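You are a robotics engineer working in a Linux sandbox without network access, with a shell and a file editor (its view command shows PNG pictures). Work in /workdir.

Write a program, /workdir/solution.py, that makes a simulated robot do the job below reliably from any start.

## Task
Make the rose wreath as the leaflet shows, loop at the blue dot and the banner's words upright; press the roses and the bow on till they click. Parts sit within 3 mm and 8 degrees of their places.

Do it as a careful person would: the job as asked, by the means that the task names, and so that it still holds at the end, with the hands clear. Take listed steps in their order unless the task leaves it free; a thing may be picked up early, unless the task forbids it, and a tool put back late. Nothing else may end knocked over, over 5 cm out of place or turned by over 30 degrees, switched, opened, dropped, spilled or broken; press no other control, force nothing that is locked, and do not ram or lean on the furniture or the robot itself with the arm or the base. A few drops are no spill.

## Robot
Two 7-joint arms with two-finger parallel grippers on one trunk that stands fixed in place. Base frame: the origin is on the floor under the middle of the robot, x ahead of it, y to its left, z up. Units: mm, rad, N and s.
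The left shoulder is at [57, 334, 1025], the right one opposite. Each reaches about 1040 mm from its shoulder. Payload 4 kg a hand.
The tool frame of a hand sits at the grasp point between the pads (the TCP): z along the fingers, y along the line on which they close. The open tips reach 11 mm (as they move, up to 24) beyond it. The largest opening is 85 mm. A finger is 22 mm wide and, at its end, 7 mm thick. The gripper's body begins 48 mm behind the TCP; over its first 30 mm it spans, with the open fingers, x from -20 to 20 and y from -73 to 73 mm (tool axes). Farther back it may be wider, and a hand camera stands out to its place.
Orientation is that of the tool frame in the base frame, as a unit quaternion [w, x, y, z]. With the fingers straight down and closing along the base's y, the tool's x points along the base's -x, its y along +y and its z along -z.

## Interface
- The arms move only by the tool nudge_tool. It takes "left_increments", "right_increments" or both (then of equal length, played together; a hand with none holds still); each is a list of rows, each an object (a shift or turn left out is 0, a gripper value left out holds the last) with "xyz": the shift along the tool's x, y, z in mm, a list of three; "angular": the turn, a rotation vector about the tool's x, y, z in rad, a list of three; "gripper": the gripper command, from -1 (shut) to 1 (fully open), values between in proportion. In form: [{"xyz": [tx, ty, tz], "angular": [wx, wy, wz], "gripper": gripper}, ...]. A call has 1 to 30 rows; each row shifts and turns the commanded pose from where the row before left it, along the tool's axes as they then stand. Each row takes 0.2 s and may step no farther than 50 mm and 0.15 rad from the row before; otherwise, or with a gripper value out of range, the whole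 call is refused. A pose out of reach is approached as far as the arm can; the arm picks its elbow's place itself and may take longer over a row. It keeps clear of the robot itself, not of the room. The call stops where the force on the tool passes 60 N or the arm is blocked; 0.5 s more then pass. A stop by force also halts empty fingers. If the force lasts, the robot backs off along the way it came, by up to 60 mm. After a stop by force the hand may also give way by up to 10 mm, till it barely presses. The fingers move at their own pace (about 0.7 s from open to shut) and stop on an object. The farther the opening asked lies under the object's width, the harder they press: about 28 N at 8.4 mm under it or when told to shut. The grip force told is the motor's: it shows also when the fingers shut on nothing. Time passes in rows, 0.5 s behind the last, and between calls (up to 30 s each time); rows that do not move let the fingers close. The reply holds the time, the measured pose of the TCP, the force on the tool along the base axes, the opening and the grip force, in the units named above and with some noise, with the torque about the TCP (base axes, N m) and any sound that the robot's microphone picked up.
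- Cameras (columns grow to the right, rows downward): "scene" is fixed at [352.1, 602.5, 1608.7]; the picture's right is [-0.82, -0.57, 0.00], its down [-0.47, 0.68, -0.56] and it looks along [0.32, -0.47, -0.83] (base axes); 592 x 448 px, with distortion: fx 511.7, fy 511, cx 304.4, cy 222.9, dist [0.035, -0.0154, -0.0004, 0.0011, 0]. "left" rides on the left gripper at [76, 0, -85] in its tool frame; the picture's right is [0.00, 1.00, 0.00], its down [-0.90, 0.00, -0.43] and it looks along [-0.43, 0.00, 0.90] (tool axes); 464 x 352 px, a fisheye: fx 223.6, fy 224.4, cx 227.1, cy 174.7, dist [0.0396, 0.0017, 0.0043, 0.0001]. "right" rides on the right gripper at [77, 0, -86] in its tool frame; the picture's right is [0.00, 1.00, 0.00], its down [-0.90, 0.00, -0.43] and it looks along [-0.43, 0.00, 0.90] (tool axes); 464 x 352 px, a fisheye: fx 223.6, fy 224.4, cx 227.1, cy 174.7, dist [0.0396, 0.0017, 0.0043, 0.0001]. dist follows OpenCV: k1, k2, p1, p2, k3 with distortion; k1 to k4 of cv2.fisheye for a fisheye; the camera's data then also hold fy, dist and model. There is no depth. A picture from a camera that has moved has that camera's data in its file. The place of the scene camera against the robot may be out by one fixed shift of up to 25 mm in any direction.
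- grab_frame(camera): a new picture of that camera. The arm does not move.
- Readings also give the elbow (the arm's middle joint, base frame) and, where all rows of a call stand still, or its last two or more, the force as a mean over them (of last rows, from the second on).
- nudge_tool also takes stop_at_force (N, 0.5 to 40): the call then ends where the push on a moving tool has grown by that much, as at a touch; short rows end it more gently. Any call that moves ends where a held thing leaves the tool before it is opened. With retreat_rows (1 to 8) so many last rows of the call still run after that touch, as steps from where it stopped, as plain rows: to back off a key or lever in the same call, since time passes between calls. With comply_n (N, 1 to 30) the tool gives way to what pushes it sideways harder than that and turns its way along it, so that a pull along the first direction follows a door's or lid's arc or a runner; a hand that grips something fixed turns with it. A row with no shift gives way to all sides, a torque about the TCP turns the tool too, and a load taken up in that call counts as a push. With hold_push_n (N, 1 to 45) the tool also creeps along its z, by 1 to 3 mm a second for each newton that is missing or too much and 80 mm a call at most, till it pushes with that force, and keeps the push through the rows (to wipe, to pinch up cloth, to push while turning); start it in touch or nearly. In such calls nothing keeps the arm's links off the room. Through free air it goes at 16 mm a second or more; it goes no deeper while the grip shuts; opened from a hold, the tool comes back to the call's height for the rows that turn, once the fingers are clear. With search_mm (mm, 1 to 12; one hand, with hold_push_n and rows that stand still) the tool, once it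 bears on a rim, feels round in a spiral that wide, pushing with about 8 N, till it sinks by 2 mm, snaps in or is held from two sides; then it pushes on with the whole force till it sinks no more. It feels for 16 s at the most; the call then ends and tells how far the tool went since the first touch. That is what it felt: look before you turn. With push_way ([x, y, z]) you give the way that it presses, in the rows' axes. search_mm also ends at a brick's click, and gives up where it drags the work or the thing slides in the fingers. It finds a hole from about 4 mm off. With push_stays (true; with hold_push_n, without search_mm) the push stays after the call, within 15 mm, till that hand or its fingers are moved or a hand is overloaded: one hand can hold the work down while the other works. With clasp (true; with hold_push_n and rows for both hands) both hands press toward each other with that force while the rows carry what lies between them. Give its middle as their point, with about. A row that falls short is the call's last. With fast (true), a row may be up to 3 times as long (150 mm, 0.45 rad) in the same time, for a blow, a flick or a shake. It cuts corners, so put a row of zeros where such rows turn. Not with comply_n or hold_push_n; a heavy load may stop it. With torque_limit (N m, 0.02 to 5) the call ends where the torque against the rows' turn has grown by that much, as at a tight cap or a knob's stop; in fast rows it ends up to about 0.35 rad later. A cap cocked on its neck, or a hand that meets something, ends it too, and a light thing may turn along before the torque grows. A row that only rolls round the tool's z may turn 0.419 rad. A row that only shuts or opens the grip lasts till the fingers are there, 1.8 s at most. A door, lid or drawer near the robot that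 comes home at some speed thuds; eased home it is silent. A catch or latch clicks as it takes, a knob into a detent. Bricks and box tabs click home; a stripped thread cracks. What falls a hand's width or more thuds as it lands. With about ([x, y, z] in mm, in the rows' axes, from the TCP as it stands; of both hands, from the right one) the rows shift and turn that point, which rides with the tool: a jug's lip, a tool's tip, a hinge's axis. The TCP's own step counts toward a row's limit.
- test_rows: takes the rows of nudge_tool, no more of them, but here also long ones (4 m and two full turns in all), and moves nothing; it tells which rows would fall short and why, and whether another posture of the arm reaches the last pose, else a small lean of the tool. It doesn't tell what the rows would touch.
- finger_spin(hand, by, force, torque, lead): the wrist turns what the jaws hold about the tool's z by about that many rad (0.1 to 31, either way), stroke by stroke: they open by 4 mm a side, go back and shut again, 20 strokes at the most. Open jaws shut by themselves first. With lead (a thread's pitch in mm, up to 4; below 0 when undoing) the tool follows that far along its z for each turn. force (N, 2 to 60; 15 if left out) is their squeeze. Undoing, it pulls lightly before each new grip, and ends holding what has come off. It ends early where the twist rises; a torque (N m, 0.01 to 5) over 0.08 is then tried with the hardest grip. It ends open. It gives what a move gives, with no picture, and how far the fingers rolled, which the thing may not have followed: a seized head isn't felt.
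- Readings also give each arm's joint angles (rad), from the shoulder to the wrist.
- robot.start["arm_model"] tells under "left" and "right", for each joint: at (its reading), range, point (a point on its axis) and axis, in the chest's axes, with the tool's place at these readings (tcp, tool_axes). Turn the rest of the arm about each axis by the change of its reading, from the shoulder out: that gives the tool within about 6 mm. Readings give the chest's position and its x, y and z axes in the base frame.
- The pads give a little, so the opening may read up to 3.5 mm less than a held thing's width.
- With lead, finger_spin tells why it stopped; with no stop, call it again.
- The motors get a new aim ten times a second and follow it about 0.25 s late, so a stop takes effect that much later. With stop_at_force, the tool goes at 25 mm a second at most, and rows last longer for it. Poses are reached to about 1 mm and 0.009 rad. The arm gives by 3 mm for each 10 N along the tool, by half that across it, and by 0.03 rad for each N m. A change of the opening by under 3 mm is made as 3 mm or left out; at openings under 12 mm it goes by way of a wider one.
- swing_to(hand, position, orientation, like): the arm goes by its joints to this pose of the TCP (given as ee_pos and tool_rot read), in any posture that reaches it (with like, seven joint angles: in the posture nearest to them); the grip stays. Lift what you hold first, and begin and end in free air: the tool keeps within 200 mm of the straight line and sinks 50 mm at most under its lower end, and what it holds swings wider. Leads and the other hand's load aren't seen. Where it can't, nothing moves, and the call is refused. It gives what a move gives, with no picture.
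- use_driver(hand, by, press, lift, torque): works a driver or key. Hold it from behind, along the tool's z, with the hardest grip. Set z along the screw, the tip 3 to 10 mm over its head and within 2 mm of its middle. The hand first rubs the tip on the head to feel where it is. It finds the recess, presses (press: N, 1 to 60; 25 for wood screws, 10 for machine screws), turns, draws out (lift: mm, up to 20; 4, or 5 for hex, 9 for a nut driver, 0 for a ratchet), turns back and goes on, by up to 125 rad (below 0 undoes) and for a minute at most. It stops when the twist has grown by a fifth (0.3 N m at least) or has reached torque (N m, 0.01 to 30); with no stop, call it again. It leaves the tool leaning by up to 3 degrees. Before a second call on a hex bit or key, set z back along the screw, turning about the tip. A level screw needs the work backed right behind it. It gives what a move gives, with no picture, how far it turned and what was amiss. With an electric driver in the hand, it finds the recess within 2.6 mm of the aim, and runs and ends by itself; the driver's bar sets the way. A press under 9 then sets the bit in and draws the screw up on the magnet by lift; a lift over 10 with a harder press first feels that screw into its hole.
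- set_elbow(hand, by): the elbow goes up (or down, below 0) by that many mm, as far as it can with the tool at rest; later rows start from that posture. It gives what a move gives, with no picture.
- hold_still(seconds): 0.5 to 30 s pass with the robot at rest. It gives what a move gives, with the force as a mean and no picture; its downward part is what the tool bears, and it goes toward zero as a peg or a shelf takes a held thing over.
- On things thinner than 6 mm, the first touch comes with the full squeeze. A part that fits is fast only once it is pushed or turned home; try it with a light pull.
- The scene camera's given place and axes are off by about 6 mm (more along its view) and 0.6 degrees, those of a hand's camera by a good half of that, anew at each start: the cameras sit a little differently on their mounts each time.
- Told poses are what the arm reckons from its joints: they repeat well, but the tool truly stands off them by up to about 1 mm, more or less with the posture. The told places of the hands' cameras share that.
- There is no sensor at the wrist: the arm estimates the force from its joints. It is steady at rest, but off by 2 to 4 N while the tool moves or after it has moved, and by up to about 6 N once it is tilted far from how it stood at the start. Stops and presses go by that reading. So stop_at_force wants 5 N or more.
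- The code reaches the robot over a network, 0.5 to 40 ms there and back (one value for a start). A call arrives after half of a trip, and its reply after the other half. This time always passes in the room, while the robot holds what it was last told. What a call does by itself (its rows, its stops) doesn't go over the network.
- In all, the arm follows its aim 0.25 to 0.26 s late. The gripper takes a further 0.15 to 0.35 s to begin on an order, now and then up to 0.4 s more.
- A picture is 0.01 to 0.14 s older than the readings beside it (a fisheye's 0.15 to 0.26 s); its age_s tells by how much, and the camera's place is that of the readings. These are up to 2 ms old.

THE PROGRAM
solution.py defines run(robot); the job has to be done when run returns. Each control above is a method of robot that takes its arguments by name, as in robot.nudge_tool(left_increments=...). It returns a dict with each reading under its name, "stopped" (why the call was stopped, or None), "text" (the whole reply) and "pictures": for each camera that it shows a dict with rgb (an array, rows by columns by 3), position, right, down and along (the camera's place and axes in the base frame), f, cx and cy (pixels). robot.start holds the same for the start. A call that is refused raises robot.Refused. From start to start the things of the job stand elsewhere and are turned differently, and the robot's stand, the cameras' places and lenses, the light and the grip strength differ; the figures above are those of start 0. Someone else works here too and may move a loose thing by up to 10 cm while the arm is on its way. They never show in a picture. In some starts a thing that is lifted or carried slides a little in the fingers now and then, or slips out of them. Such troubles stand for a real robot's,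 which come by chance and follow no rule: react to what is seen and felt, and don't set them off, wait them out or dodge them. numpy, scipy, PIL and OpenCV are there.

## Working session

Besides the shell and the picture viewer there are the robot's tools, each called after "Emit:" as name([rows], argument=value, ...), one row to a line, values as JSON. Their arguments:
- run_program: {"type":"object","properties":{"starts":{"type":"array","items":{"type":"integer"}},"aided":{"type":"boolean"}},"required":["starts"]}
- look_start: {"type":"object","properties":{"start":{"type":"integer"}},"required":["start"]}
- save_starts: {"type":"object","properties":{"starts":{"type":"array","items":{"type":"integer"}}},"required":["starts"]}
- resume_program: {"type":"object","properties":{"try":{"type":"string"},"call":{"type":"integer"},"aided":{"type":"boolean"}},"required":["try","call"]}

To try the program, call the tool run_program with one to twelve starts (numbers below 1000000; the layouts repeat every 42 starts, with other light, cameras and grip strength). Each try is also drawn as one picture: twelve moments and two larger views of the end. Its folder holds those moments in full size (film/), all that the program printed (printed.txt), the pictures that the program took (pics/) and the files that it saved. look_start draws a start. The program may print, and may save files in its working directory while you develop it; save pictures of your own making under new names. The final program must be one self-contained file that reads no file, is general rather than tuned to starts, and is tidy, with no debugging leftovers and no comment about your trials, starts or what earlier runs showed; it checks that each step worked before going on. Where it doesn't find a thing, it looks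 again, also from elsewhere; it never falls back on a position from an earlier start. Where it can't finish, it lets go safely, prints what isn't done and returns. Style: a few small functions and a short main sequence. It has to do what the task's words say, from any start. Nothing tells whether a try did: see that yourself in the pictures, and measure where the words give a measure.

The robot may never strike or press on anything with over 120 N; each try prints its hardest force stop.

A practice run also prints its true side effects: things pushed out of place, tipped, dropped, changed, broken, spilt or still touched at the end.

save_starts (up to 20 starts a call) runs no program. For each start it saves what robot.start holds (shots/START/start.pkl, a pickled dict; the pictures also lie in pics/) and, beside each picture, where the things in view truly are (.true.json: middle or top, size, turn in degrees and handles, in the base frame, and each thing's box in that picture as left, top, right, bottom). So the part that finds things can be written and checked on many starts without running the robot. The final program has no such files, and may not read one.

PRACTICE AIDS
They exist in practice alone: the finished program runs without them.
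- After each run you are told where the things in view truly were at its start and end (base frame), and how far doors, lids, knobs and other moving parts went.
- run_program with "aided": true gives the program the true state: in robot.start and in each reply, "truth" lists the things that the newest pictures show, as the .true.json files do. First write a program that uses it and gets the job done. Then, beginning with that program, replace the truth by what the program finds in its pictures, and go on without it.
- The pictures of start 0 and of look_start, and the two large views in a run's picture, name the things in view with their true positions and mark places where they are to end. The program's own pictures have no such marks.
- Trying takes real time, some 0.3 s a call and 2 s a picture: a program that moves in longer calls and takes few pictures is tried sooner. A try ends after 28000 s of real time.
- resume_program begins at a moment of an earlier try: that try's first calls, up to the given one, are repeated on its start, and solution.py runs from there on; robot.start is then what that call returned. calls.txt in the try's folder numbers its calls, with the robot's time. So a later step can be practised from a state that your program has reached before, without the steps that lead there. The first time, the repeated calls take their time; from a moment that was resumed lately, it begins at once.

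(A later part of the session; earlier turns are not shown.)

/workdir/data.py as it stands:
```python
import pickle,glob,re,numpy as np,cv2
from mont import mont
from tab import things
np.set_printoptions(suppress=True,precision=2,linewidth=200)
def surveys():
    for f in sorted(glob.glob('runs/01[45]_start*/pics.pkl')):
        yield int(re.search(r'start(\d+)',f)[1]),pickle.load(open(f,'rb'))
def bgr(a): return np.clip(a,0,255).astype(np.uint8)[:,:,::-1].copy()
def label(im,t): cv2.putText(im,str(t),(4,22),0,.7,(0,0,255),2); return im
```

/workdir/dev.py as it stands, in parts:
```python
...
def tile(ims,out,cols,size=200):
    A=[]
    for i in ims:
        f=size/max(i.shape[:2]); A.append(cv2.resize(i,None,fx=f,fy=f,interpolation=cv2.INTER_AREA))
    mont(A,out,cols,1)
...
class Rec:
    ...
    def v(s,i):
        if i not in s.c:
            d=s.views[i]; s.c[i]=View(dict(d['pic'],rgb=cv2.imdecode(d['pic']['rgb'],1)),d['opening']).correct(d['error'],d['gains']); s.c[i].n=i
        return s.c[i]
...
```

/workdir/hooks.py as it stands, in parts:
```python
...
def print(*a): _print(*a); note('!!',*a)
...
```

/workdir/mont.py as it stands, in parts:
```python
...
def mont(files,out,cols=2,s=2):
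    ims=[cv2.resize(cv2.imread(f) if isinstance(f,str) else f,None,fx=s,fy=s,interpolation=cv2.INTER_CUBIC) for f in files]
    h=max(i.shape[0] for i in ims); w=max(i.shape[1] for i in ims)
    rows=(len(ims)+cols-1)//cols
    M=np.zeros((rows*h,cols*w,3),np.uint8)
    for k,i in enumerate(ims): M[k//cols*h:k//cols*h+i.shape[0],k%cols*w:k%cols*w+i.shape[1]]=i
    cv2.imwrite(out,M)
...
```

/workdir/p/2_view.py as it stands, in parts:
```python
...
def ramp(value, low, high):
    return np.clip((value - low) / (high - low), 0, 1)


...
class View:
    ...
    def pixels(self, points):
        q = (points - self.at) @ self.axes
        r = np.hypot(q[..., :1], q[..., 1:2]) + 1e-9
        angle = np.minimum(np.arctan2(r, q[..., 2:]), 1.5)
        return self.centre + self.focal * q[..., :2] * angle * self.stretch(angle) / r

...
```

```bash
cd /workdir && cat p/7_job.py p/9_main.py hooks.py dev.py build.sh
```

```text
# ---------------------------------------------------------------- the job

class Bench:
    """The two arms and what is known of the hoop."""

    def __init__(self, robot):
        self.skyline = Skyline()
        self.arms = self.left, self.right = Arm(robot, 'left', self.skyline), Arm(robot, 'right', self.skyline)
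        self.hoop, self.active, self.home = None, None, None
        self.done = []
        self.dice = np.random.default_rng(0)

    def use(self, arm):
        if self.active not in (None, arm):
            self.active.park()
        self.active = arm
        return arm

    def centre(self):
        return np.r_[self.hoop[:2], HOOP_TOP]

    def blooms(self):
        """The tops of the roses that are on the wreath."""
        return [carry(place_of(self.hoop, kind, peg), kind.top * UP) for kind, peg in self.done if kind.top]


def overview(bench):
    """Finds the hoop from high up with both cameras."""
    for x, y in ((520, 300), (560, 220), (480, 260)):
        views = []
        for arm in bench.arms:
            arm.travel(tool_pose([x, y * arm.sign, 1000], 15 * arm.sign))
            views.append(arm.look())
        bench.hoop, score = spot_hoop(views)
        if score > .18:
            for arm in bench.arms:
                arm.park()
            bench.home = bench.centre()
            return views
    raise Trouble('the hoop is not to be seen')


def calibrate(bench, arm):
    """Learns the camera's mount and colour cast from pictures of the bare hoop."""
    bench.use(arm)
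    toward = heading_of(bench.centre() - SHOULDER[arm.side])
    views = []
    for roll, distance, aside in ((40, 250, 0), (40, 175, .3), (130, 175, -.3), (130, 240, .3), (220, 240, -.3), (220, 175, .3), (265, 175, -.2)):
        views.append(arm.look_at(bench.centre(), distance, toward + arm.sign * roll, aside).correct(np.zeros(6), arm.gains))
    x, agreeing = fit_hoop(views, spot_hoop(views[:1])[0], (12, 6, 3, 1.5), calibrate=True)
    if agreeing < 300:
        raise Trouble(f'the {arm.side} camera does not show the hoop well')
    bench.hoop, arm.error, arm.gains = x[:3], x[3:], white_balance(views, x)


def relocate_hoop(bench, arm):
    """Looks for the hoop afresh, from well above."""
    for distance in (290, 260, 320):
        view = arm.look_at(bench.centre(), distance)
        guess, _ = spot_hoop([view])
        hoop, agreeing = fit_hoop([view], guess, (9, 4, 2, 1.5))
        if agreeing > 50:
            bench.hoop = hoop
            return view
        if apart(guess, bench.centre()) < 130:
            bench.hoop = guess
    raise Trouble('the hoop is not to be seen')


def track_hoop(bench, view):
    """Takes the hoop's place from a close picture; tells whether it was still about where it had been."""
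    hoop, agreeing = fit_hoop([view], bench.hoop, (4, 2, 1.5))
    if agreeing >= 25:
        bench.hoop = hoop
    return agreeing >= 25


def draw_hoop_near(bench):
    """Slides the hoop toward the robot, over bare table, till both hands reach all of its pegs."""
    arm = bench.use(bench.left if bench.hoop[1] > -30 else bench.right)
    view = relocate_hoop(bench, arm)
    wanted = bench.hoop[0] - min(630, 60 + np.sqrt(690 ** 2 - (abs(bench.hoop[1]) + 330) ** 2))
    rim = bench.centre() - 10 * UP + (HOOP_OUT - 4) * unit(np.arange(110, 251, 5.))
    pull = 0
    while pull < wanted and (pull < 25 or view.sample(view.mask('table'), rim - [pull + 5, 0, 0])[8:-8].mean() > .8):
        pull += 5
    if pull > 10:
        between_pegs = 180 + wrapped(bench.hoop[2] + 20 - 180, 40)
        at = np.r_[bench.hoop[:2], TABLE + 3.5 + tip_reach(45)] + PEG_CIRCLE * unit(between_pegs)
        tool = tool_pose(at, between_pegs - 180 + 90 * arm.sign)
        arm.grip(70)
        arm.travel(raised(tool, 35))
        if arm.feel(tool, 8):
            arm.grip(38)
            arm.feel(frame([-pull, 0, 0]) @ tool, 15)
            arm.grip(70)
        bench.hoop[0] += arm.pose[0, 3] - at[0]
        arm.go(raised(arm.pose, 40), step=10)


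def search(bench, arm, kind):
    """Yields places where a loose part may lie: from the last survey first, then from new ones."""
    side = bench.home + [10, 300 * arm.sign, 0]
    for spots in ([], [(-80, -70), (80, -70), (80, 90), (-80, 90)], [(0, -300), (-130, -180), (-130, 0), (0, 170), (130, 0), (100, -200)]):
        if spots:
            arm.grip(85)
            arm.survey = []
            for x, y in spots:
                try:
                    arm.survey.append(arm.look_at(side + [x, y * arm.sign, 0], 250))
                except Trouble:
                    continue
            arm.leads = {}
        if not arm.survey:
            continue
        if not arm.leads:
            for other in (ROSES + [BOW] if arm is bench.right else [BANNER, LOOP, LEAF]):
                arm.leads[other] = [pose for pose in sightings(other, arm.survey, side - [0, 60 * arm.sign, 0], 370) if is_loose(bench, other, pose)]
        while arm.leads[kind]:
            yield arm.leads[kind].pop(0)


def is_loose(bench, kind, pose):
    """Whether a pose is one for a part still to be put on: not among tall things, and not where a finished step is."""
    at = carry(pose, kind.contact)
    taken = [place_of(bench.hoop, done, peg)[:3, 3] for done, peg in bench.done if done.colours[0] == kind.colours[0]]
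    return bench.skyline.at(at) < 815 and all(apart(at, place) > 22 for place in taken)


def grips_of(kind):
    """The ways to hold a part, as poses of the tool in its frame, and how uncomfortable each is."""
    leans = np.arange(-4, 4.1) * kind.give[1] if kind.give[1] else [0]
    back = frame((kind.depth - tip_reach(kind.squeeze[-1] + 2)) * UP)
    options = [(tool_pose(kind.contact, heading, tilt, lean) @ back, (tilt / kind.give[0]) ** 2 + (lean / (kind.give[1] or 1)) ** 2)
               for heading in (kind.headings if len(kind.headings) > 1 else (0, 180)) for tilt in range(-65, 66, 5) for lean in leans]
    return map(np.array, zip(*options))


def lowest_tip(tools, opening):
    return carry(tools, hand_points(opening)[:4])[..., 2].min(-1)


def turned_goals(kind, goal):
    return np.array([goal @ turn('z', heading) for heading in kind.headings])


def choose_grip(bench, arm, kind, part, goals, noise=0.):
    """The pose to take a part with so that it can be brought to one of the goals, and the cost of that."""
    grips, costs = grips_of(kind)
    tools = part @ grips
    contact = carry(part, kind.contact)
    level = HOOP_TOP + 3 if apart(contact, bench.centre()) < 135 else BOARD
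    floor = max(TABLE + .8, min(contact[2] - 2.5, level + 1.2))
    lift = np.maximum(0, floor - np.minimum(lowest_tip(tools, kind.squeeze[-1]), lowest_tip(tools, kind.gap)))
    tools[:, :3, 3] -= tools[:, :3, 2] * lift[:, None]
    near = [lead[:3, 3] + (other.top or 0) * UP for other, leads in arm.leads.items() for lead in leads if other.top and 30 < apart(lead[:3, 3], contact) < 140]
    costs = costs + (2 * lift / kind.depth) ** 2 + arm.strain(tools, kind.gap, near + bench.blooms(), contact)
    costs += abs(arm.roll(tools) - arm.roll(arm.pose)) / 150
    best = np.argsort(costs)[:120]
    ends = goals[:, None] @ np.linalg.inv(part) @ tools[best]
    costs = costs[best] + arm.strain(ends, kind.gap, bench.blooms(), goals[0, :3, 3]).min(0)
    pick = (costs + noise * bench.dice.random(len(costs))).argmin()
    return tools[best[pick]], costs[pick]


def free_spot(bench, arm, kind):
    """Upright poses at the emptiest place of the board."""
    side = bench.home + [0, 300 * arm.sign, 0]
    grid = level_grid(side - 200, side + 200, BOARD, 2.)
    bare = overlay(arm.survey, 'board', grid) > .6
    room = 2 * ndimage.distance_transform_edt(bare)
    score = np.minimum(room, 45) - np.maximum(0, apart(grid, SHOULDER[arm.side]) - 560) / 10
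    at = grid[np.unravel_index(score.argmax(), score.shape)]
    return np.array([frame(at) @ turn('z', heading) for heading in range(0, 360, 15)])


def rested(kind, pose):
    """A nearly level pose made level, and put on the table or the board if it is about there."""
    if slant_of(pose) > 6:
        return pose
    at = carry(pose, kind.contact) - kind.contact
    level = min((TABLE, BOARD), key=lambda z: abs(z - at[2]))
    return frame([*at[:2], level if abs(level - at[2]) < 3.5 else at[2]]) @ turn('z', heading_of(pose[:3, 0]))


def examine(bench, arm, kind, lead, peg, noise):
    """Looks at a part from above and from over its grip. Gives its pose, the tool's pose and whether it can go straight on."""
    arm.grip(kind.gap)
    views = [arm.look_at(carry(lead, kind.contact), 185)]
    near = [pose for pose in sightings(kind, views, lead[:3, 3], 120, 2.) if is_loose(bench, kind, pose)]
    if not near:
        return None
    part, misfit = identify(kind, views, min(near, key=lambda pose: apart(pose[:3, 3], lead[:3, 3])))
    if kind is BANNER and part[1, 0] > 0:
        part = part @ turn('z', 180)
    hover = None
    for _ in range(4):
        if misfit > (.45 if kind is WHITE else .3):
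            return None
        tool, cost = choose_grip(bench, arm, kind, rested(kind, part), turned_goals(kind, place_of(bench.hoop, kind, peg)), noise)
        direct = cost < 12 and slant_of(part) < (10 if kind in ROSES else 40)
        if not direct:
            tool, cost = choose_grip(bench, arm, kind, rested(kind, part), free_spot(bench, arm, kind), noise)
        note('plan', kind.name, part, misfit, direct, cost, arm.angles(tool))
        if hover is not None and np.linalg.norm((tool @ frame(-32 * UP) - hover)[:3, 3]) < 12 and angle_between(tool, hover) < 20:
            return part, tool, direct
        hover = tool @ frame(-32 * UP)
        arm.travel(hover, max(hover[2, 3] + 20, 850))
        views.append(arm.look())
        part, misfit = fit(kind, views, part, (5, 5, 8, 6, 6, 10))
        level = rested(kind, part)
        if level is not part:
            part, misfit = fit(kind, views, level, (5, 5, .5 if level[2, 3] in (TABLE, BOARD) else 3, .5, .5, 10), (1.5, .7, .7))
        noise = 0
    return None


def holding(arm, kind):
    return arm.read('grasp_force') > 3.5 and arm.read('opening') > max(kind.squeeze[-1] + .3, 9)


def take(arm, kind, part, tool):
    """Grips a part and lifts it; gives its pose in the tool's frame."""
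    arm.settle(tool @ frame(-25 * UP))
    if not arm.feel(tool, 8) and np.linalg.norm((arm.pose - tool)[:3, 3]) > 3:
        raise Trouble(f'the fingers met something beside the {kind.name}')
    for opening in kind.squeeze:
        arm.grip(opening)
        if arm.read('grasp_force') > 6.5:
            break
    held = np.linalg.inv(arm.measured()) @ part
    held[1, 3] -= carry(held, kind.contact)[1]
    note('gripped', arm.read('opening'), arm.read('grasp_force'))
    arm.go(raised(arm.pose, 28), step=6)
    if not holding(arm, kind):
        raise Trouble(f'the {kind.name} is not in the fingers')
    return held


def tool_for(bench, arm, kind, held, goals):
    """The easiest pose of the tool that brings the held part to one of the goals."""
    tools = goals @ np.linalg.inv(held)
    costs = arm.strain(tools, kind.gap, bench.blooms(), goals[0, :3, 3]) + abs(arm.roll(tools) - arm.roll(arm.pose)) / 150
    return tools[costs.argmin()]


def line_up(bench, arm, kind, held, peg):
    """Brings the part over its peg and measures both in one picture; gives the tool's pose with the part just on the peg's tip."""
    for _ in range(5):
        tip = raised(place_of(bench.hoop, kind, peg), PEG_TOP - kind.seat)
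        tool = tool_for(bench, arm, kind, held, turned_goals(kind, tip))
        arm.travel(raised(tool, 12), tool[2, 3] + (38 if bench.blooms() or kind.top else 18))
        view = arm.look()
        seen, misfit = fit(kind, [view], view.tool @ held, (2, 1.2, 1, 1.5, 3, 2))
        before, held = held, np.linalg.inv(view.tool) @ seen
        note('in hand', np.linalg.inv(before) @ held, misfit)
        if not holding(arm, kind) or misfit > .5:
            raise Trouble(f'the {kind.name} is not as it should be in the fingers')
        if not track_hoop(bench, view):
            relocate_hoop(bench, arm)
            continue
        shift = place_of(bench.hoop, kind, peg)[:3, 3] - tip[:3, 3]
        if apart(shift, 0) < 6:
            tip = raised(place_of(bench.hoop, kind, peg), PEG_TOP - kind.seat)
            if kind in ROSES:
                return frame((tip - tool @ held)[:3, 3]) @ tool, held
            return tool_for(bench, arm, kind, held, turned_goals(kind, tip)), held
    raise Trouble(f'the {kind.name} could not be lined up with its peg')


def thread(arm, kind, tool):
    """Lowers the part onto its peg, trying round about where it lands on the tip."""
    hops = [np.zeros(3)] + [r * unit(a) for r, step in ((1.5, 60), (2.9, 30)) for a in range(0, 360, step)]
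    for count, hop in enumerate(hops):
        over = frame(hop + 3 * UP) @ tool
        arm.settle(over)
        over = arm.pose
        arm.play(arm.rows(raised(over, -6.5), 1.2) + [{}, {}])
        lag = arm.read('ee_pos')[2] - arm.pose[2, 3]
        note('probe', count, lag, arm.read('force'))
        if not holding(arm, kind):
            break
        if lag < 1.3:
            down = raised(arm.pose, 3.5 + kind.seat - PEG_TOP + (1.5 if kind.top else .3))
            floor = TABLE + 1.5 if kind is BANNER else kind.seat + .7
            arm.feel(raised(down, max(0, floor - lowest_tip(down, kind.squeeze[-1]))), 7, 2.5)
            note('seated', arm.read('ee_pos')[2] - down[2, 3], arm.read('force'))
            return
        arm.play(arm.rows(over, 4))
    raise Trouble(f'the {kind.name} does not go onto its peg')


def let_go(arm, kind):
    arm.grip(kind.gap)
    arm.go(arm.pose @ frame(-12 * UP), raised(arm.pose @ frame(-12 * UP), 25), step=8)


def set_down(bench, arm, kind, held):
    """Puts the held part upright on a free place of the board."""
    goals = free_spot(bench, arm, kind)
    tool = tool_for(bench, arm, kind, held, goals)
    arm.travel(raised(tool, 12), tool[2, 3] + 62)
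    arm.feel(raised(tool, -1.5), 5, 1.5)
    let_go(arm, kind)
    arm.leads[kind].insert(0, goals[0])


def press(bench, arm, kind, peg, clicks):
    """Presses the part down with the shut finger tips till it clicks."""
    arm.grip(0)
    top = carry(place_of(bench.hoop, kind, peg), kind.top * UP)
    heading = arm.angles(arm.pose)[0]
    tools = np.array([tool_pose(top, heading + by, tilt) @ frame([-min(tilt, 8), 0, -tip_reach(0)]) for by in range(-180, 180, 15) for tilt in (0, 5, 10, 15, 20)])
    tool = tools[(arm.strain(tools, 0, own=top) + abs(arm.roll(tools) - arm.roll(arm.pose)) / 60).argmin()]
    arm.go(raised(tool, 12))
    for depth in (7, 10, 13, 16, 19):
        if arm.clicks > clicks or abs(arm.read('force')[2]) > 30:
            break
        arm.play(arm.rows(raised(tool, -depth), 2.5) + [{}])
        note('press', depth, arm.read('ee_pos')[2] - tool[2, 3], arm.read('force'), arm.clicks - clicks)
    arm.play(arm.rows(raised(tool, 15), 6))
    if arm.clicks == clicks:
        raise Trouble(f'the {kind.name} did not click')


def sits_right(bench, arm, kind, peg):
    """Checks in a picture that the part sits on its peg as the leaflet shows."""
    view = arm.look()
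    track_hoop(bench, view)
    goal = place_of(bench.hoop, kind, peg)
    seen, misfit = fit(kind, [view], goal, (4, 4, .5, 1, 1, 10))
    off = np.linalg.inv(goal) @ seen
    note('check', off, misfit)
    return misfit < .5 and apart(off[:3, 3], 0) < 3


def put_on(bench, kind, peg):
    """Does one step of the leaflet, trying again where something goes wrong."""
    arm = bench.use(bench.right if kind.top else bench.left)
    for attempt in range(7):
        held = None
        try:
            found = next(filter(None, (examine(bench, arm, kind, lead, peg, attempt) for lead in search(bench, arm, kind))), None)
            if found is None:
                raise Trouble(f'no loose {kind.name} is to be seen')
            part, tool, direct = found
            held = take(arm, kind, part, tool)
            if not direct:
                set_down(bench, arm, kind, held)
                continue
            clicks = arm.clicks
            tool, held = line_up(bench, arm, kind, held, peg)
            thread(arm, kind, tool)
            let_go(arm, kind)
            if kind.top:
                press(bench, arm, kind, peg, clicks)
                arm.grip(kind.gap)
            if sits_right(bench, arm, kind, peg) or kind.top:
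                bench.done.append((kind, peg))
                return
        except Trouble as trouble:
            print(f'{kind.name}, peg {peg}: {trouble}')
            arm.play(arm.rows(raised(arm.pose, 25), 8))
            if held is not None and holding(arm, kind):
                set_down(bench, arm, kind, held)
    raise Trouble(f'the {kind.name} for peg {peg} could not be put on')


def run(robot):
    bench = Bench(robot)
    try:
        views = overview(bench)
        for arm, view in zip(bench.arms, views):
            arm.gains = white_balance([view], bench.hoop)
            bench.skyline.carve(view.correct(arm.error, arm.gains))
        draw_hoop_near(bench)
        for arm in (bench.right, bench.left):
            calibrate(bench, arm)
        for kind, peg in STEPS:
            put_on(bench, kind, peg)
    except Trouble as trouble:
        print('Stopped:', trouble)
    for arm in bench.arms:
        arm.park()


# ---- development hooks
import pickle, sys, traceback
_LOG=open('log.txt','w'); _REC=[]; _R=[None]; _N=[0]; _T=[0]
def _f(a):
    if isinstance(a,np.ndarray) and a.shape==(4,4):
        return '<%.1f %.1f %.1f|%.1f %.1f %.1f>'%(*a[:3,3],*Rotation.from_matrix(a[:3,:3]).as_euler('ZYX',degrees=True))
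    if isinstance(a,np.ndarray) and a.ndim: return '['+' '.join('%.1f'%v for v in a.ravel())+']'
    if isinstance(a,(float,np.floating,np.ndarray)): return '%.2f'%a
    return str(a)
def note(*a): _LOG.write('c%d '%_N[0]+' '.join(map(_f,a))+'\n'); _LOG.flush()
_print=print
def print(*a): _print(*a); note('!!',*a)
class _Robot:
    def __init__(s,r): s.r=r; s.start=r.start; s.Refused=r.Refused; s.pic=0
    def __getattr__(s,n):
        def f(**k):
            _N[0]+=1; r=getattr(s.r,n)(**k); _R[0]=r; _T[0]=r.get('time',_T[0])
            if n!='grab_frame' and n!='test_rows' and (r.get('stopped') or 'heard' in r or 'out of reach' in r['text']): note('   event',r.get('stopped'),r.get('heard'),'OOR'*('out of reach' in r['text']))
            return r
        return f
_VIEWS=[]
_look=Arm.look
def look(s):
    v=_look(s); v.n=len(_VIEWS); p=_R[0]['pictures'][s.side]
    _VIEWS.append(dict(pic=dict(p,rgb=cv2.imencode('.png',p['rgb'])[1]),opening=v.opening,error=s.error,gains=s.gains,side=s.side,truth=_R[0].get('truth'),call=_N[0])); note('   view',v.n,s.side,v.tool[:3,3],s.angles(v.tool)); return v
Arm.look=look
_fit=fit
def fit(kind,views,pose,slack,*a):
    r=_fit(kind,views,pose,slack,*a); _REC.append((sys._getframe(1).f_code.co_name,kind.name,[v.n for v in views],pose,slack,r,_N[0])); return r
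_fh=fit_hoop
def fit_hoop(views,hoop,*a,**k):
    r=_fh(views,hoop,*a,**k); note('hoop',[v.n for v in views],r[0],r[1]); return r
_put=put_on
def put_on(bench,kind,peg):
    note('=====',kind.name,peg,'t',_T[0]); _B[0]=bench; _put(bench,kind,peg)
_B=[None]
_run=run
def run(robot):
    try: _run(_Robot(robot))
    except Exception: _print(traceback.format_exc()[-900:]); note('!! CRASH',traceback.format_exc())
    note('end t',_T[0])
    pickle.dump(dict(views=_VIEWS,fits=_REC,sky=_B[0] and _B[0].skyline.height,hoop=_B[0] and _B[0].hoop),open('rec.pkl','wb'))
import glob
for f in sorted(glob.glob('/workdir/p/[1-8]_*.py')): exec(compile(open(f).read()+'\n',f,'exec'))
from data import *
def hoop_gain(V,H):
    pts=np.r_[H[:2],760]+np.array([80,105.])[:,None,None]*unit(np.arange(0,360,6.))
    c=np.concatenate([v.sample(v.raw,pts)[v.sample(v.open,pts)>.9] for v in V]); l=np.median(np.log((c+1)/(c[:,1:2]+1)),0)
    return np.exp([.17,0,-.41]-l)
def show(p,pose,s=3):
    v=p.view; h,w=p.seen.shape[:2]; im=cv2.resize(bgr(v.rgb[p.low[1]:p.low[1]+h,p.low[0]:p.low[0]+w]*(.6+.4*p.weight[...,:1])),None,fx=s,fy=s,interpolation=cv2.INTER_CUBIC)
    d=p.drawn(pose); m=np.zeros((h,w,3),np.float32); m[...,:min(3,d.shape[2])]=p.seen[...,:3]*255
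    m=cv2.resize(m.astype(np.uint8),None,fx=s,fy=s,interpolation=cv2.INTER_CUBIC)
    for c in range(d.shape[2]):
        cs,_=cv2.findContours(np.uint8(cv2.resize(d[...,c],None,fx=s,fy=s,interpolation=cv2.INTER_CUBIC)>.5),cv2.RETR_LIST,cv2.CHAIN_APPROX_NONE)
        cv2.drawContours(im,cs,-1,(255,0,255),1); cv2.drawContours(m,cs,-1,(0,0,255),1)
    return im,m
def tile(ims,out,cols,size=200):
    A=[]
    for i in ims:
        f=size/max(i.shape[:2]); A.append(cv2.resize(i,None,fx=f,fy=f,interpolation=cv2.INTER_AREA))
    mont(A,out,cols,1)
def survey_views(s,P,n,pre):
    x=pickle.load(open('cal.pkl','rb'))[s,n][0]; g=hoop_gain([View(P[f'{n}h{i}'],85).mount(x[:6]) for i in range(10)],x[6:8])
    return [View(P[k],85).correct(x[:6],g) for k in P if k.startswith(pre)],np.r_[x[6:8],760]
KINDS={k.name:k for k in [BANNER,LOOP,LEAF,BOW]+ROSES}
class Rec:
    def __init__(s,run):
        s.dir=sorted(glob.glob(f'/workdir/runs/{run}*'))[-1] if '_' not in run else '/workdir/runs/'+run
        d=pickle.load(open(s.dir+'/rec.pkl','rb')); s.__dict__.update(d); s.c={}
    def v(s,i):
        if i not in s.c:
            d=s.views[i]; s.c[i]=View(dict(d['pic'],rgb=cv2.imdecode(d['pic']['rgb'],1)),d['opening']).correct(d['error'],d['gains']); s.c[i].n=i
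        return s.c[i]
def pf(a): return '<%.1f %.1f %.1f|%.0f %.1f %.1f>'%(*a[:3,3],*Rotation.from_matrix(a[:3,:3]).as_euler('ZYX',degrees=True))
cd /workdir; cat p/*.py hooks.py > solution.py; python -c "import solution" && rm -f log.txt; wc -l solution.py
```

```bash
cd /workdir && cat data.py vf.py t8.py t9.py t11.py tab.py mont.py; ls runs; grep -v view runs/018*/log.txt | tail -60
```

```text
import pickle,glob,re,numpy as np,cv2
from mont import mont
from tab import things
np.set_printoptions(suppress=True,precision=2,linewidth=200)
def surveys():
    for f in sorted(glob.glob('runs/01[45]_start*/pics.pkl')):
        yield int(re.search(r'start(\d+)',f)[1]),pickle.load(open(f,'rb'))
def bgr(a): return np.clip(a,0,255).astype(np.uint8)[:,:,::-1].copy()
def label(im,t): cv2.putText(im,str(t),(4,22),0,.7,(0,0,255),2); return im
# vf.py run call0 call1 : show the last fit made at each call in range
from dev import *
import sys
R=Rec(sys.argv[1]); a,b=int(sys.argv[2]),int(sys.argv[3]); last={}
for f in R.fits:
    if a<=f[6]<=b and (f[0] not in('<listcomp>','identify') or f[6] not in last or f[5][1]<last[f[6]][5][1]): last[f[6]]=f
A=[]
for c,f in last.items():
    v=R.v(f[2][-1]); im,m=show(Patch(v,KINDS[f[1]],f[5][0]),f[5][0]); A+=[label(im,'c%d v%d %.2f'%(c,v.n,f[5][1])),m]
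tile(A,'v/a.png',8)
from dev import *
import sys
Q=pickle.load(open('runs/006_start32/pics.pkl','rb')); C=pickle.load(open('cal32b.pkl','rb'))
G={n:hoop_gain([View(c,85).mount(C[n][:6]) for k,c in Q.items() if k.startswith(n+'h')],C[n][6:8]) for n in 'LR'}
def views(pre): return [View(c,85).correct(C[k[0]][:6],G[k[0]]) for k,c in Q.items() if k.startswith(pre)]
class K:
    def __init__(s,colours,pieces):
        s.colours=colours; s.points=np.concatenate([p for p,_ in pieces]); e=np.cumsum([0]+[len(p) for p,_ in pieces])
        s.spans=[(slice(a,b),sh) for a,b,(_,sh) in zip(e,e[1:],pieces)]
def shapefit(items,model,q,fix=()):
    # items: (views, colours, posefun, x0)
    x=np.concatenate([q]+[it[3] for it in items]).astype(float); nq=len(q); sp=np.cumsum([nq]+[len(it[3]) for it in items])
    PP=[[Patch(v,K(it[1],model(q)),it[2](it[3])) for v in it[0]] for it in items]
    def r1(i,x,blur):
        k=K(items[i][1],model(x[:nq])); o=[]
        for p in PP[i]: p.kind=k; o.append(p.misfit(items[i][2](x[sp[i]:sp[i+1]]),blur))
        return np.concatenate(o)
    for blur in [3]*5+[1.5]*6+[.6]*8:
        H=np.eye(len(x))*(3 if blur<2 else 3); g=np.zeros(len(x)); tot=0
        for i in range(len(items)):
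            idx=[j for j in range(nq) if j not in fix and blur<2]+list(range(sp[i],sp[i+1])); r=r1(i,x,blur); tot+=r@r
            J=np.array([(r1(i,x+.4*np.eye(len(x))[j],blur)-r1(i,x-.4*np.eye(len(x))[j],blur))/.8 for j in idx])
            H[np.ix_(idx,idx)]+=J@J.T; g[idx]+=J@r
        x-=np.linalg.solve(H,g)
    print('shape',x[:nq],'res',tot); ims=[]
    for i,it in enumerate(items):
        print(' pose',x[sp[i]:sp[i+1]]); r1(i,x,1)
        for p in PP[i]: ims+=show(p,it[2](x[sp[i]:sp[i+1]]))
    return ims
if __name__=='__main__':
    print(G); import re; print([l for l in open('runs/006_start32/solution.py') if 'leaf' in l]); print([(t['centre'],t['yaw']) for t in things(32) if t['name'] in('leaf pair','hanging loop','greeting banner')])
    def leaf(q):
        r,h,x0,x1,w1,x2,w2,x3,z0,z1,z3=q
        blade=np.r_[box((x0,),(-2,2),(z0,)),box((x1,),(-w1,w1),(z1,)),box((x2,),(-w2,w2),((z1+z3)/2,)),box((x3,),(0,),(z3,))]
        return [(lathe((r,0),(r,h)),255),(blade,255),(blade*[-1,1,1],255)]
    T=[t for t in things(32) if t['name']=='leaf pair']; V=views('Lleaf')
    t=min(T,key=lambda t:apart(t['centre'],V[0].on_level(V[0].centre,768))); print(t['centre'])
    ims=shapefit([(V,['green'],lambda x:frame([x[0],x[1],764])@turn('z',x[2]*2),np.r_[t['centre'][:2],t['yaw']/2])],leaf,np.array([8,8,7,17,11,28,9,40,4,4,4.]))
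    def loop(q):
        r,h,w,z0,z1,d,ro,ri=q
        ring=[np.array([unit(a+e)*rr+[d,0,z] for e in(0,30) for rr in(ri,ro) for z in(z0,z1)]) for a in range(0,360,30)]
        return [(lathe((r,0),(r,h)),255),(box((6,d-ro+2),(-w,w),(z0,z1)),255)]+[(p,255) for p in ring]
    t=[t for t in things(32) if t['name']=='hanging loop'][0]; V=views('Lloop'); y=t['yaw']+90
    ims+=shapefit([(V,['blue'],lambda x:frame([x[0],x[1],764])@turn('z',x[2]*2),np.r_[t['centre'][:2]-19*unit(y)[:2],y/2])],loop,np.array([8,11,4,0,3,33,13,8.]))
    tile(ims,'v/a.png',8)
from t8 import *
def rose(q):
    rs,hs,r0,r1,z1,r2,z2,rp,zp,aw,rw,rt,zt=q
    petal=np.array([r*unit(a)+z*UP for r,a,z in((r1,0,z1),(rp,aw*2,zp),(rp,-aw*2,zp),(rw,26,zp-1),(rw,-26,zp-1),(10,0,zp))])
    return [(lathe((rs,0),(rs,hs)),(0,255)),(lathe((r0,hs),(r1,z1),(r2,z2),(rt,zt)),(255,0))]+[(carry(turn('z',72*i),petal),(255,0)) for i in range(5)]
q=np.array([7.5,9,10,16,15,19,28,23.5,30,4,20,10,35.])
def best_phase(V,col,f):
    k=K(col,rose(q)); return min(range(0,72,8),key=lambda a:sum((Patch(v,k,f(a)).misfit(f(a),1)**2).sum() for v in V))
COLOURS['pale']=lambda a,b,l: ramp(a,.115,.06)*ramp(a,-.06,0)
V=views('Rrose'); col=['pale','green']
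up=lambda x:frame([x[0],x[1],756])@turn('z',x[2]*3)
items=[(V,col,up,np.r_[519,-267,best_phase(V,col,lambda a:up([519,-267,a/3]))/3])]
cal=pickle.load(open('cal.pkl','rb'))
S=dict(surveys())
for s in (24,30,54,60,61,82):
    P=S[s]; x=cal[s,'R'][0]; g=hoop_gain([View(P[f'Rh{i}'],85).mount(x[:6]) for i in range(10)],x[6:8])
    W=[View(P[f'Rb{i}'],85).correct(x[:6],g) for i in range(4)]
    for t in [t for t in things(s%42) if t['name']=='wreath rose' and t['tilt']>30][:1]:
        c=np.array(t['centre'],float); vs=[v for v in W if v.sample(v.open,c+level_grid((-20,-20),(21,21),0,10)).mean()>.9]
        if not vs: continue
        col=[max(('reddish','yellow'),key=lambda n:vs[0].sample(vs[0].mask(n),c[None])[0]),'green']
        f=lambda x:frame(x[:3])@turn('z',x[3]*3)@turn('y',x[4]*3)@turn('z',x[5]*3)@frame([0,0,-18])
        k=K(col,rose(q)); h=min(range(0,360,15),key=lambda a:sum((Patch(v,k,frame(c-[0,0,18])).misfit(f([*c,a/3,20,0]),2)**2).sum() for v in vs))
        items.append((vs,col,f,np.r_[c,h/3,20,12])); print(s,c,t['foot_top_z'],len(vs))
ims=shapefit(items,rose,q)
tile(ims,'v/a.png',10,160)
from dev import *
import time,sys
A=[]
for s,P in surveys():
    W,H=survey_views(s,P,'R','Rb'); T=[t for t in things(s%42) if t['name']=='wreath rose']; o=[]; t0=time.time()
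    for k in ROSES+[BOW]:
        S=sightings(k,W,H+[0,-300,0],280); o.append('%s:%d'%(k.name[:3],len(S)))
        for p in S[:3]:
            vs=sorted([v for v in W if v.sample(v.open,p[:3,3]+level_grid((-20,-20),(21,21),15,10)).mean()>.9],key=lambda v:np.linalg.norm(v.at-p[:3,3]))[:2]
            if not vs: o.append('nov'); continue
            q,m=identify(k,vs,p); q,m=fit(k,vs,q,(5,5,5,4,4,20)); c=carry(q,18*UP)
            t=min(T,key=lambda t:apart(t['centre'],c)); d=c-t['centre']
            o.append('[%.2f %d°%s]'%(m,slant_of(q),' %.1f %.1f'%(apart(d,0),d[2]) if apart(d,0)<15 else ' z%d'%q[2,3]))
            if m>.12 or slant_of(q)>10: A.append(label(cv2.resize(show(Patch(vs[0],k,q),q)[0],(130,130)),'%d%s%d'%(s,k.name[0],100*m)))
    print(s,*o,'%.0fs'%(time.time()-t0))
mont(A,'v/a.png',12,1)
import json,glob,pickle,sys
def things(i):
    d={}
    for f in glob.glob(f'shots/{i}/pics/*.true.json'):
        for t in json.load(open(f))['things']:
            d[(t['name'],tuple(t['centre']))]=t
    return list(d.values())
if __name__=='__main__':
  names=set()
  for i in range(40):
    T=things(i)
    s=pickle.load(open(f'shots/{i}/start.pkl','rb'))
    print('==',i,s['left_ee_pos'],s['right_ee_pos'],s['chest position'])
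    for t in T:
        names.add((t['name']))
        if t['name'] in('wreath hoop','greeting banner','hanging loop'): print('  ',t['name'][-6:],t['centre'],t['yaw'],t['foot_top_z'],end='')
    print()
    print('    ',[(tuple(int(c) for c in t['centre']),t['tilt']) for t in T if t['name'] not in('wreath hoop','greeting banner','hanging loop','leaf pair')])
  print(names)
import sys,cv2,numpy as np
def mont(files,out,cols=2,s=2):
    ims=[cv2.resize(cv2.imread(f) if isinstance(f,str) else f,None,fx=s,fy=s,interpolation=cv2.INTER_CUBIC) for f in files]
    h=max(i.shape[0] for i in ims); w=max(i.shape[1] for i in ims)
    rows=(len(ims)+cols-1)//cols
    M=np.zeros((rows*h,cols*w,3),np.uint8)
    for k,i in enumerate(ims): M[k//cols*h:k//cols*h+i.shape[0],k%cols*w:k%cols*w+i.shape[1]]=i
    cv2.imwrite(out,M)
if __name__=='__main__':
    mont(sys.argv[4:],sys.argv[1],int(sys.argv[2]),float(sys.argv[3]))
004_start0
005_start0
006_start32
007_start32
008_start32
009_start32
010_start32
011_start32
012_start32
013_start32
014_start24
014_start25
014_start30
015_start43
015_start48
015_start54
015_start56
015_start60
015_start61
015_start71
015_start73
015_start76
015_start79
015_start81
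015_start82
016_start73
017_start32
018_start32
c318 plan white rose <707.7 -172.4 756.8|-169.8 54.1 9.8> 0.19 False 5.81 [-174.6 -29.4 6.6]
c320 plan white rose <700.8 -170.9 764.3|-165.6 38.5 5.9> 0.26 False 1.99 [-183.0 -23.5 -5.3]
c322 plan white rose <697.0 -170.2 760.4|-165.0 27.5 0.4> 0.28 False 1.04 [-180.6 -16.7 -6.8]
c328 gripped 42.40 10.60
c331    event stopped in row 8 (right hand): the force on the tool changed by as much as was asked; the commanded pose now lies on the row's line, as far along as the tool got None 
c336 plan white rose <457.7 -332.8 757.5|-25.2 54.4 -11.5> 0.08 False 9.52 [-227.7 20.2 32.7]
c338 plan white rose <458.5 -331.8 761.5|-37.7 52.0 -18.9> 0.23 False 8.74 [-232.4 12.3 35.5]
c344 gripped 42.40 12.20
c348    event stopped in row 11 (right hand): the force on the tool changed by as much as was asked; the commanded pose now lies on the row's line, as far along as the tool got None 
c353 plan white rose <466.0 -330.0 755.4|34.0 1.2 -1.0> 0.04 True 0.29 [-56.0 -0.0 0.0]
c355 plan white rose <466.7 -330.3 750.5|33.1 0.1 -0.0> 0.11 True 0.01 [-56.9 -0.0 0.0]
c360 gripped 41.90 5.60
c363 in hand <-0.7 -1.0 0.2|-2.0 2.2 -1.5> 0.35
c363 hoop [75] [526.4 7.7 0.9] 30
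c366 probe 0 -0.18 [1.1 0.8 -0.9]
c367 seated 0.52 [1.0 -0.1 0.2]
c372 press 7 -0.20 [0.0 -0.3 8.9] 0
c373    event None snap 
c373 press 10 -1.20 [0.5 -0.9 10.7] 1
c376 hoop [76] [526.4 7.6 0.8] 73
c376 check <-3.8 3.3 -0.6|8.6 -0.0 0.7> 0.56
c376 ===== white rose 6 t 543.00
c379 plan white rose <556.7 -17.2 767.4|176.2 48.8 0.9> 0.42 False 3.10 [-4.2 28.8 -0.7]
c394 !! white rose, peg 6: the right hand can not look at [769.  12. 784.]
c398 plan white rose <565.0 -14.0 764.9|39.0 -5.2 -4.3> 0.37 True 0.12 [-186.2 -6.7 -0.7]
c403 plan white rose <527.9 -8.8 761.5|-55.5 58.4 -13.1> 0.28 False 6.68 [-229.8 38.7 8.8]
c408 plan white rose <316.9 -295.2 756.2|3.7 -6.0 -12.5> 0.45 False 5.08 [-169.2 26.5 15.3]
c422 plan white rose <550.0 -18.2 749.2|44.4 -6.9 -11.5> 0.38 False 2.25 [-122.0 1.1 12.9]
c430 plan white rose <535.0 38.0 763.7|-2.1 3.1 -8.9> 0.36 True 0.25 [-167.3 5.3 7.8]
c435 plan white rose <553.5 24.9 767.4|145.6 52.2 3.0> 0.34 False 4.48 [-197.6 -34.8 16.6]
c437 plan white rose <555.7 27.3 758.2|147.0 47.6 -1.1> 0.40 False 5.07 [-195.7 -31.2 12.0]
c444 gripped 39.70 0.10
c445 !! white rose, peg 6: the white rose is not in the fingers
c449 plan white rose <523.8 47.4 755.8|-69.0 49.9 -31.9> 0.33 False 12.99 [-193.3 14.3 -18.1]
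c454 plan white rose <532.7 -14.4 768.4|9.0 58.4 6.6> 0.32 False 5.78 [-175.1 23.5 -3.8]
c471 plan white rose <328.1 -375.7 759.5|0.3 -7.8 -7.6> 0.36 False 5.20 [-183.8 22.0 8.1]
c476 plan white rose <526.4 -16.3 757.2|14.1 53.5 13.3> 0.30 False 13.52 [-163.2 11.3 -20.3]
c481 plan white rose <559.5 -10.6 763.3|38.1 -6.4 -8.6> 0.30 False 0.76 [-96.6 -3.4 10.6]
c486 plan white rose <559.1 -19.4 754.4|157.3 43.7 -10.7> 0.29 False 10.54 [-49.5 19.2 29.3]
c488 plan white rose <556.0 -21.7 739.3|147.6 33.8 -10.0> 0.36 False 12.72 [-56.3 6.0 23.9]
c495 gripped 39.20 0.00
c496 !! white rose, peg 6: the white rose is not in the fingers
c500 plan white rose <540.3 33.6 761.2|-2.4 5.0 -4.9> 0.34 True 0.46 [-1.9 -0.0 -4.9]
c502 plan white rose <542.9 40.8 765.2|-7.9 -1.3 7.8> 0.42 True 0.13 [-7.9 1.3 7.8]
c507 gripped 39.20 0.00
c508 !! white rose, peg 6: the white rose is not in the fingers
c512 plan white rose <530.1 33.9 769.7|-7.6 -1.9 -0.6> 0.31 True 0.00 [-7.6 -0.0 0.0]
c514 plan white rose <522.1 39.0 778.3|-9.3 7.4 8.6> 0.35 False 0.26 [-10.0 -2.5 8.5]
c520 gripped 39.20 0.10
c521 !! white rose, peg 6: the white rose is not in the fingers
c534 plan white rose <958.1 -336.8 766.7|161.1 55.4 -21.0> 0.33 False 5.28 [-172.6 -38.0 1.2]
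c535    event None None OOR
c536 !! white rose, peg 6: the right arm did not get to [ 911. -342.  812.]
c540 plan white rose <533.8 -18.7 752.1|44.9 6.1 7.3> 0.31 True 0.68 [-60.1 -0.5 -7.8]
c545 plan white rose <537.0 37.0 758.9|-4.3 8.1 -0.9> 0.33 True 0.40 [-19.4 -7.6 -3.0]
c547 plan white rose <531.8 40.7 762.7|-9.0 17.0 3.5> 0.42 False 0.42 [-24.6 -12.3 -1.1]
c554 gripped 40.00 0.10
c555 !! white rose, peg 6: the white rose is not in the fingers
c556 !! Stopped: the white rose for peg 6 could not be put on
c558 end t 786.00
```

View /workdir/start0/pics/000_scene.png

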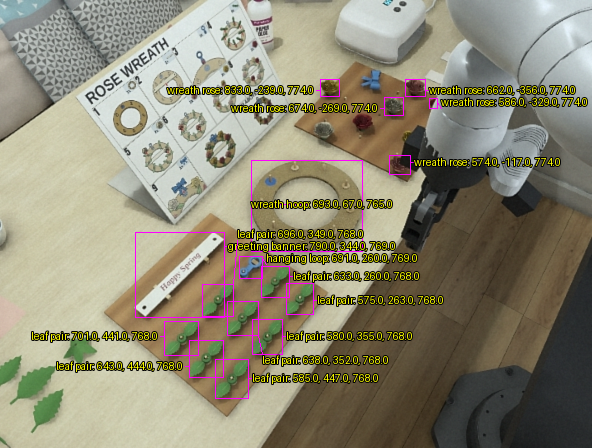

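```bash
cd /workdir && grep -n -A40 "===== white rose 1" runs/018*/log.txt | grep -v hoop | head -50; cat > t13.py <<'E'
from dev import *
R=Rec('018')
A=[]
for i,d in enumerate(R.views):
    if 300<d['call']<378: A.append(label(bgr(R.v(i).rgb),'%d c%d'%(i,d['call'])))
print(len(A)); mont(A,'v/a.png',4,1)
E
python t13.py
```

```text
174:c274 ===== white rose 1 t 389.40
175-c278    view 61 right [476.1 -250.7 919.5] [-45.0 -0.0 0.0]
176-c280    view 62 right [636.1 -250.6 920.1] [-45.0 -0.0 0.1]
177-c282    view 63 right [635.9 -410.8 920.1] [-45.0 -0.0 0.1]
178-c284    view 64 right [475.5 -410.3 919.6] [-45.0 0.0 0.1]
179-c287    view 65 right [551.7 -298.6 879.4] [-45.0 -0.0 0.0]
180-c287 plan white rose <519.0 -267.2 756.0|7.9 -0.2 0.1> 0.03 True 0.03 [-37.1 -0.0 0.0]
181-c289    view 66 right [518.9 -266.7 821.5] [-37.2 0.4 0.2]
182-c289 plan white rose <520.1 -267.8 750.4|10.1 -0.0 -0.1> 0.12 True 0.02 [-34.9 -0.0 0.0]
183-c296 gripped 41.60 5.20
184-c299    view 67 right [597.0 65.8 823.7] [-3.5 -0.3 -0.0]
185-c299 in hand <1.0 -1.2 0.6|-1.1 -2.1 -0.1> 0.26
187-c303 probe 0 -0.24 [0.8 0.0 0.1]
188-c304 seated 1.96 [0.2 -0.3 3.0]
189-c309 press 7 -7.10 [1.4 0.1 0.4] 0
190-c310 press 10 -10.40 [1.0 -0.1 0.5] 0
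191-c311 press 13 -13.00 [1.1 0.1 0.5] 0
192-c312 press 16 -15.60 [0.3 0.0 0.5] 0
193-c313 press 19 -18.90 [0.2 0.0 0.0] 0
194-c314 !! white rose, peg 1: the white rose did not click
195-c318    view 68 right [714.1 -179.9 886.4] [-18.2 10.0 -0.1]
196-c318 plan white rose <707.7 -172.4 756.8|-169.8 54.1 9.8> 0.19 False 5.81 [-174.6 -29.4 6.6]
197-c320    view 69 right [662.1 -168.2 810.5] [-174.7 -29.4 6.6]
198-c320 plan white rose <700.8 -170.9 764.3|-165.6 38.5 5.9> 0.26 False 1.99 [-183.0 -23.5 -5.3]
199-c322    view 70 right [667.7 -175.2 820.4] [-183.0 -23.5 -5.0]
200-c322 plan white rose <697.0 -170.2 760.4|-165.0 27.5 0.4> 0.28 False 1.04 [-180.6 -16.7 -6.8]
201-c328 gripped 42.40 10.60
202-c331    event stopped in row 8 (right hand): the force on the tool changed by as much as was asked; the commanded pose now lies on the row's line, as far along as the tool got None 
203-c336    view 71 right [421.2 -316.8 879.8] [-194.9 -0.1 -0.2]
204-c336 plan white rose <457.7 -332.8 757.5|-25.2 54.4 -11.5> 0.08 False 9.52 [-227.7 20.2 32.7]
205-c338    view 72 right [512.4 -329.0 815.5] [-227.5 20.0 32.6]
206-c338 plan white rose <458.5 -331.8 761.5|-37.7 52.0 -18.9> 0.23 False 8.74 [-232.4 12.3 35.5]
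207-c344 gripped 42.40 12.20
208-c348    event stopped in row 11 (right hand): the force on the tool changed by as much as was asked; the commanded pose now lies on the row's line, as far along as the tool got None 
209-c353    view 73 right [454.3 -372.3 880.5] [-105.6 -0.0 0.1]
210-c353 plan white rose <466.0 -330.0 755.4|34.0 1.2 -1.0> 0.04 True 0.29 [-56.0 -0.0 0.0]
211-c355    view 74 right [466.1 -329.2 821.5] [-56.1 0.1 -0.1]
212-c355 plan white rose <466.7 -330.3 750.5|33.1 0.1 -0.0> 0.11 True 0.01 [-56.9 -0.0 0.0]
213-c360 gripped 41.90 5.60
214-c363    view 75 right [596.0 67.8 826.1] [-19.1 0.0 0.3]
9
```

View /workdir/v/a.png

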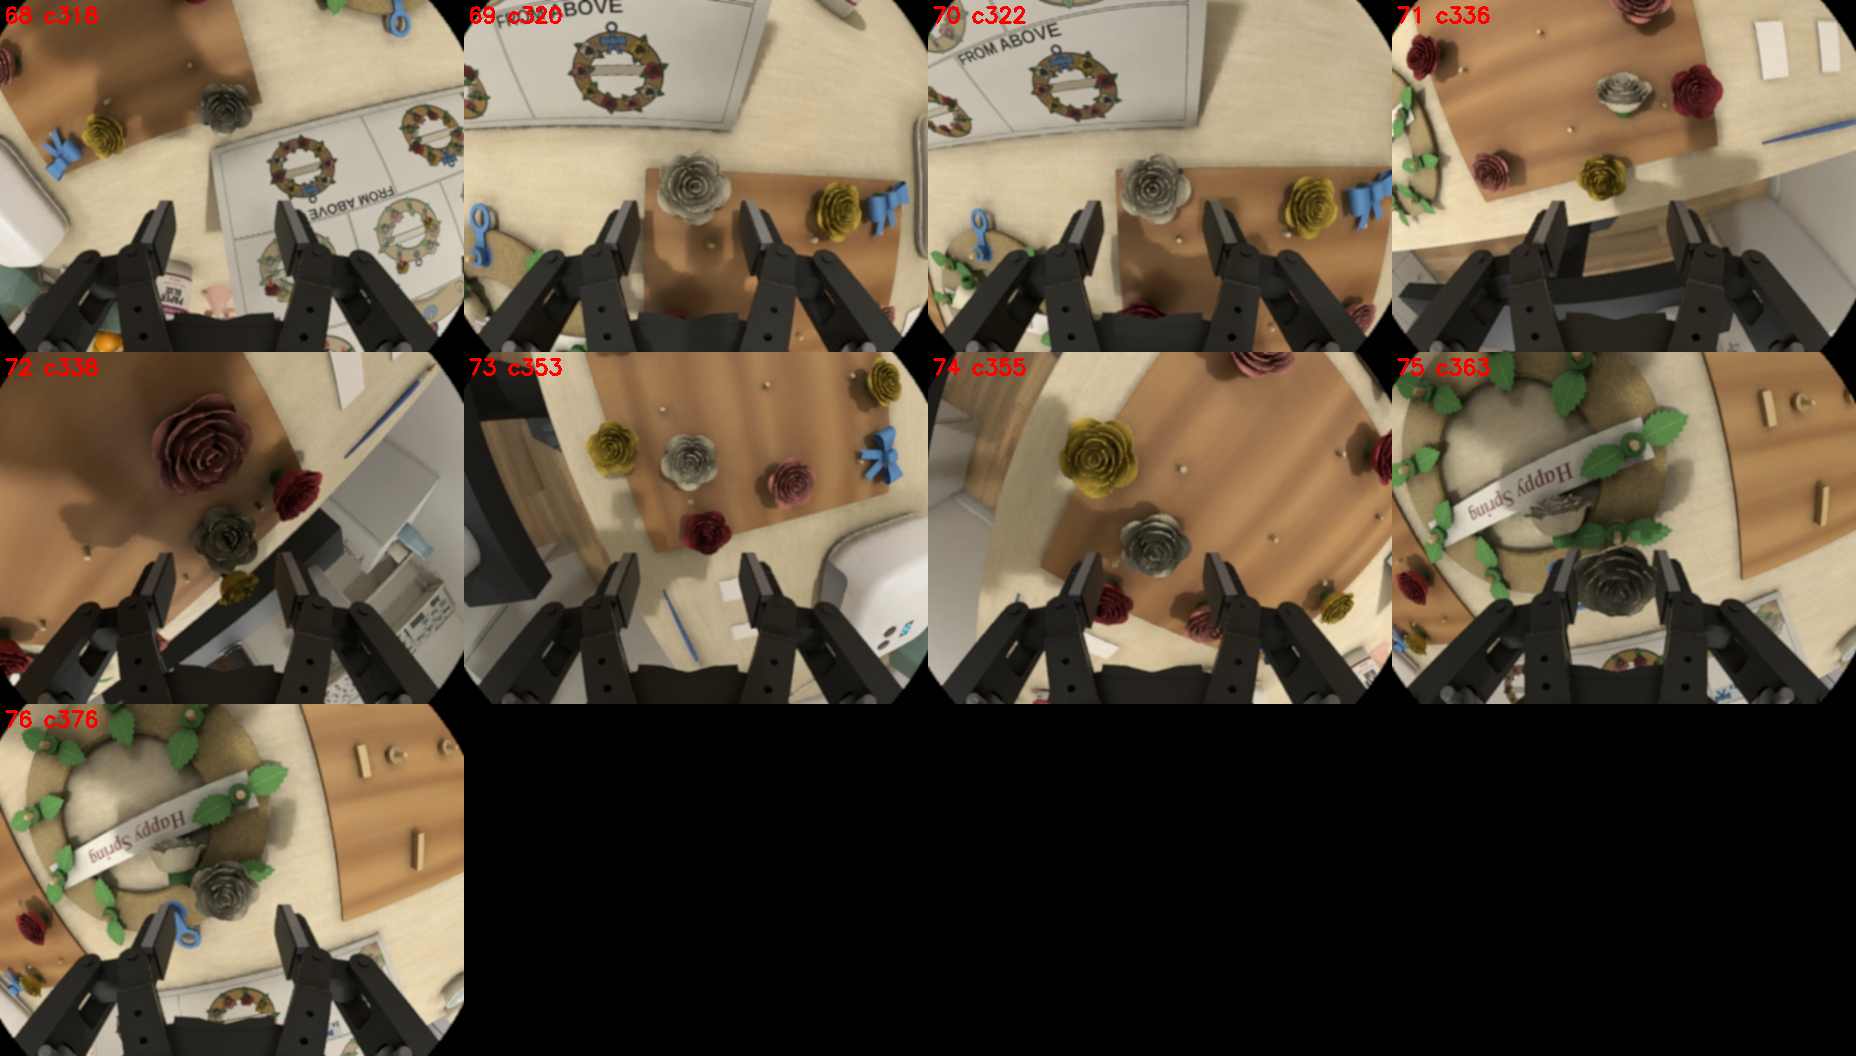

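```bash
cd /workdir && cat > t13.py <<'E'
from dev import *
R=Rec('018')
A=[]
def chans(v,c,r=60):
    u,w=v.pixels(np.array(c,float)).astype(int); u=np.clip(u,r,464-r); w=np.clip(w,r,352-r)
    im=cv2.GaussianBlur(v.rgb,(0,0),.7)[w-r:w+r,u-r:u+r]; L=im.sum(-1)+6; a=(im[...,0]-im[...,1])/L; b=(im[...,2]-im[...,1])/L
    f=lambda x,lo,hi: cv2.applyColorMap(np.uint8(255*ramp(x,lo,hi)),cv2.COLORMAP_JET)
    return [bgr(im),f(a,-.02,.14),f(b,-.14,0),f(a-b,0,.26),f(np.log(L),4,6.6)]
for i,c in ((68,[697,-170,784]),(69,[697,-170,784]),(66,[519,-267,784]),(74,[466,-330,784]),(75,[596,67,820]),(76,[596,67,800])):
    A+=chans(R.v(i),c)
tile(A,'v/a.png',10,190)
E
python t13.py
```

```text
(no output)
```

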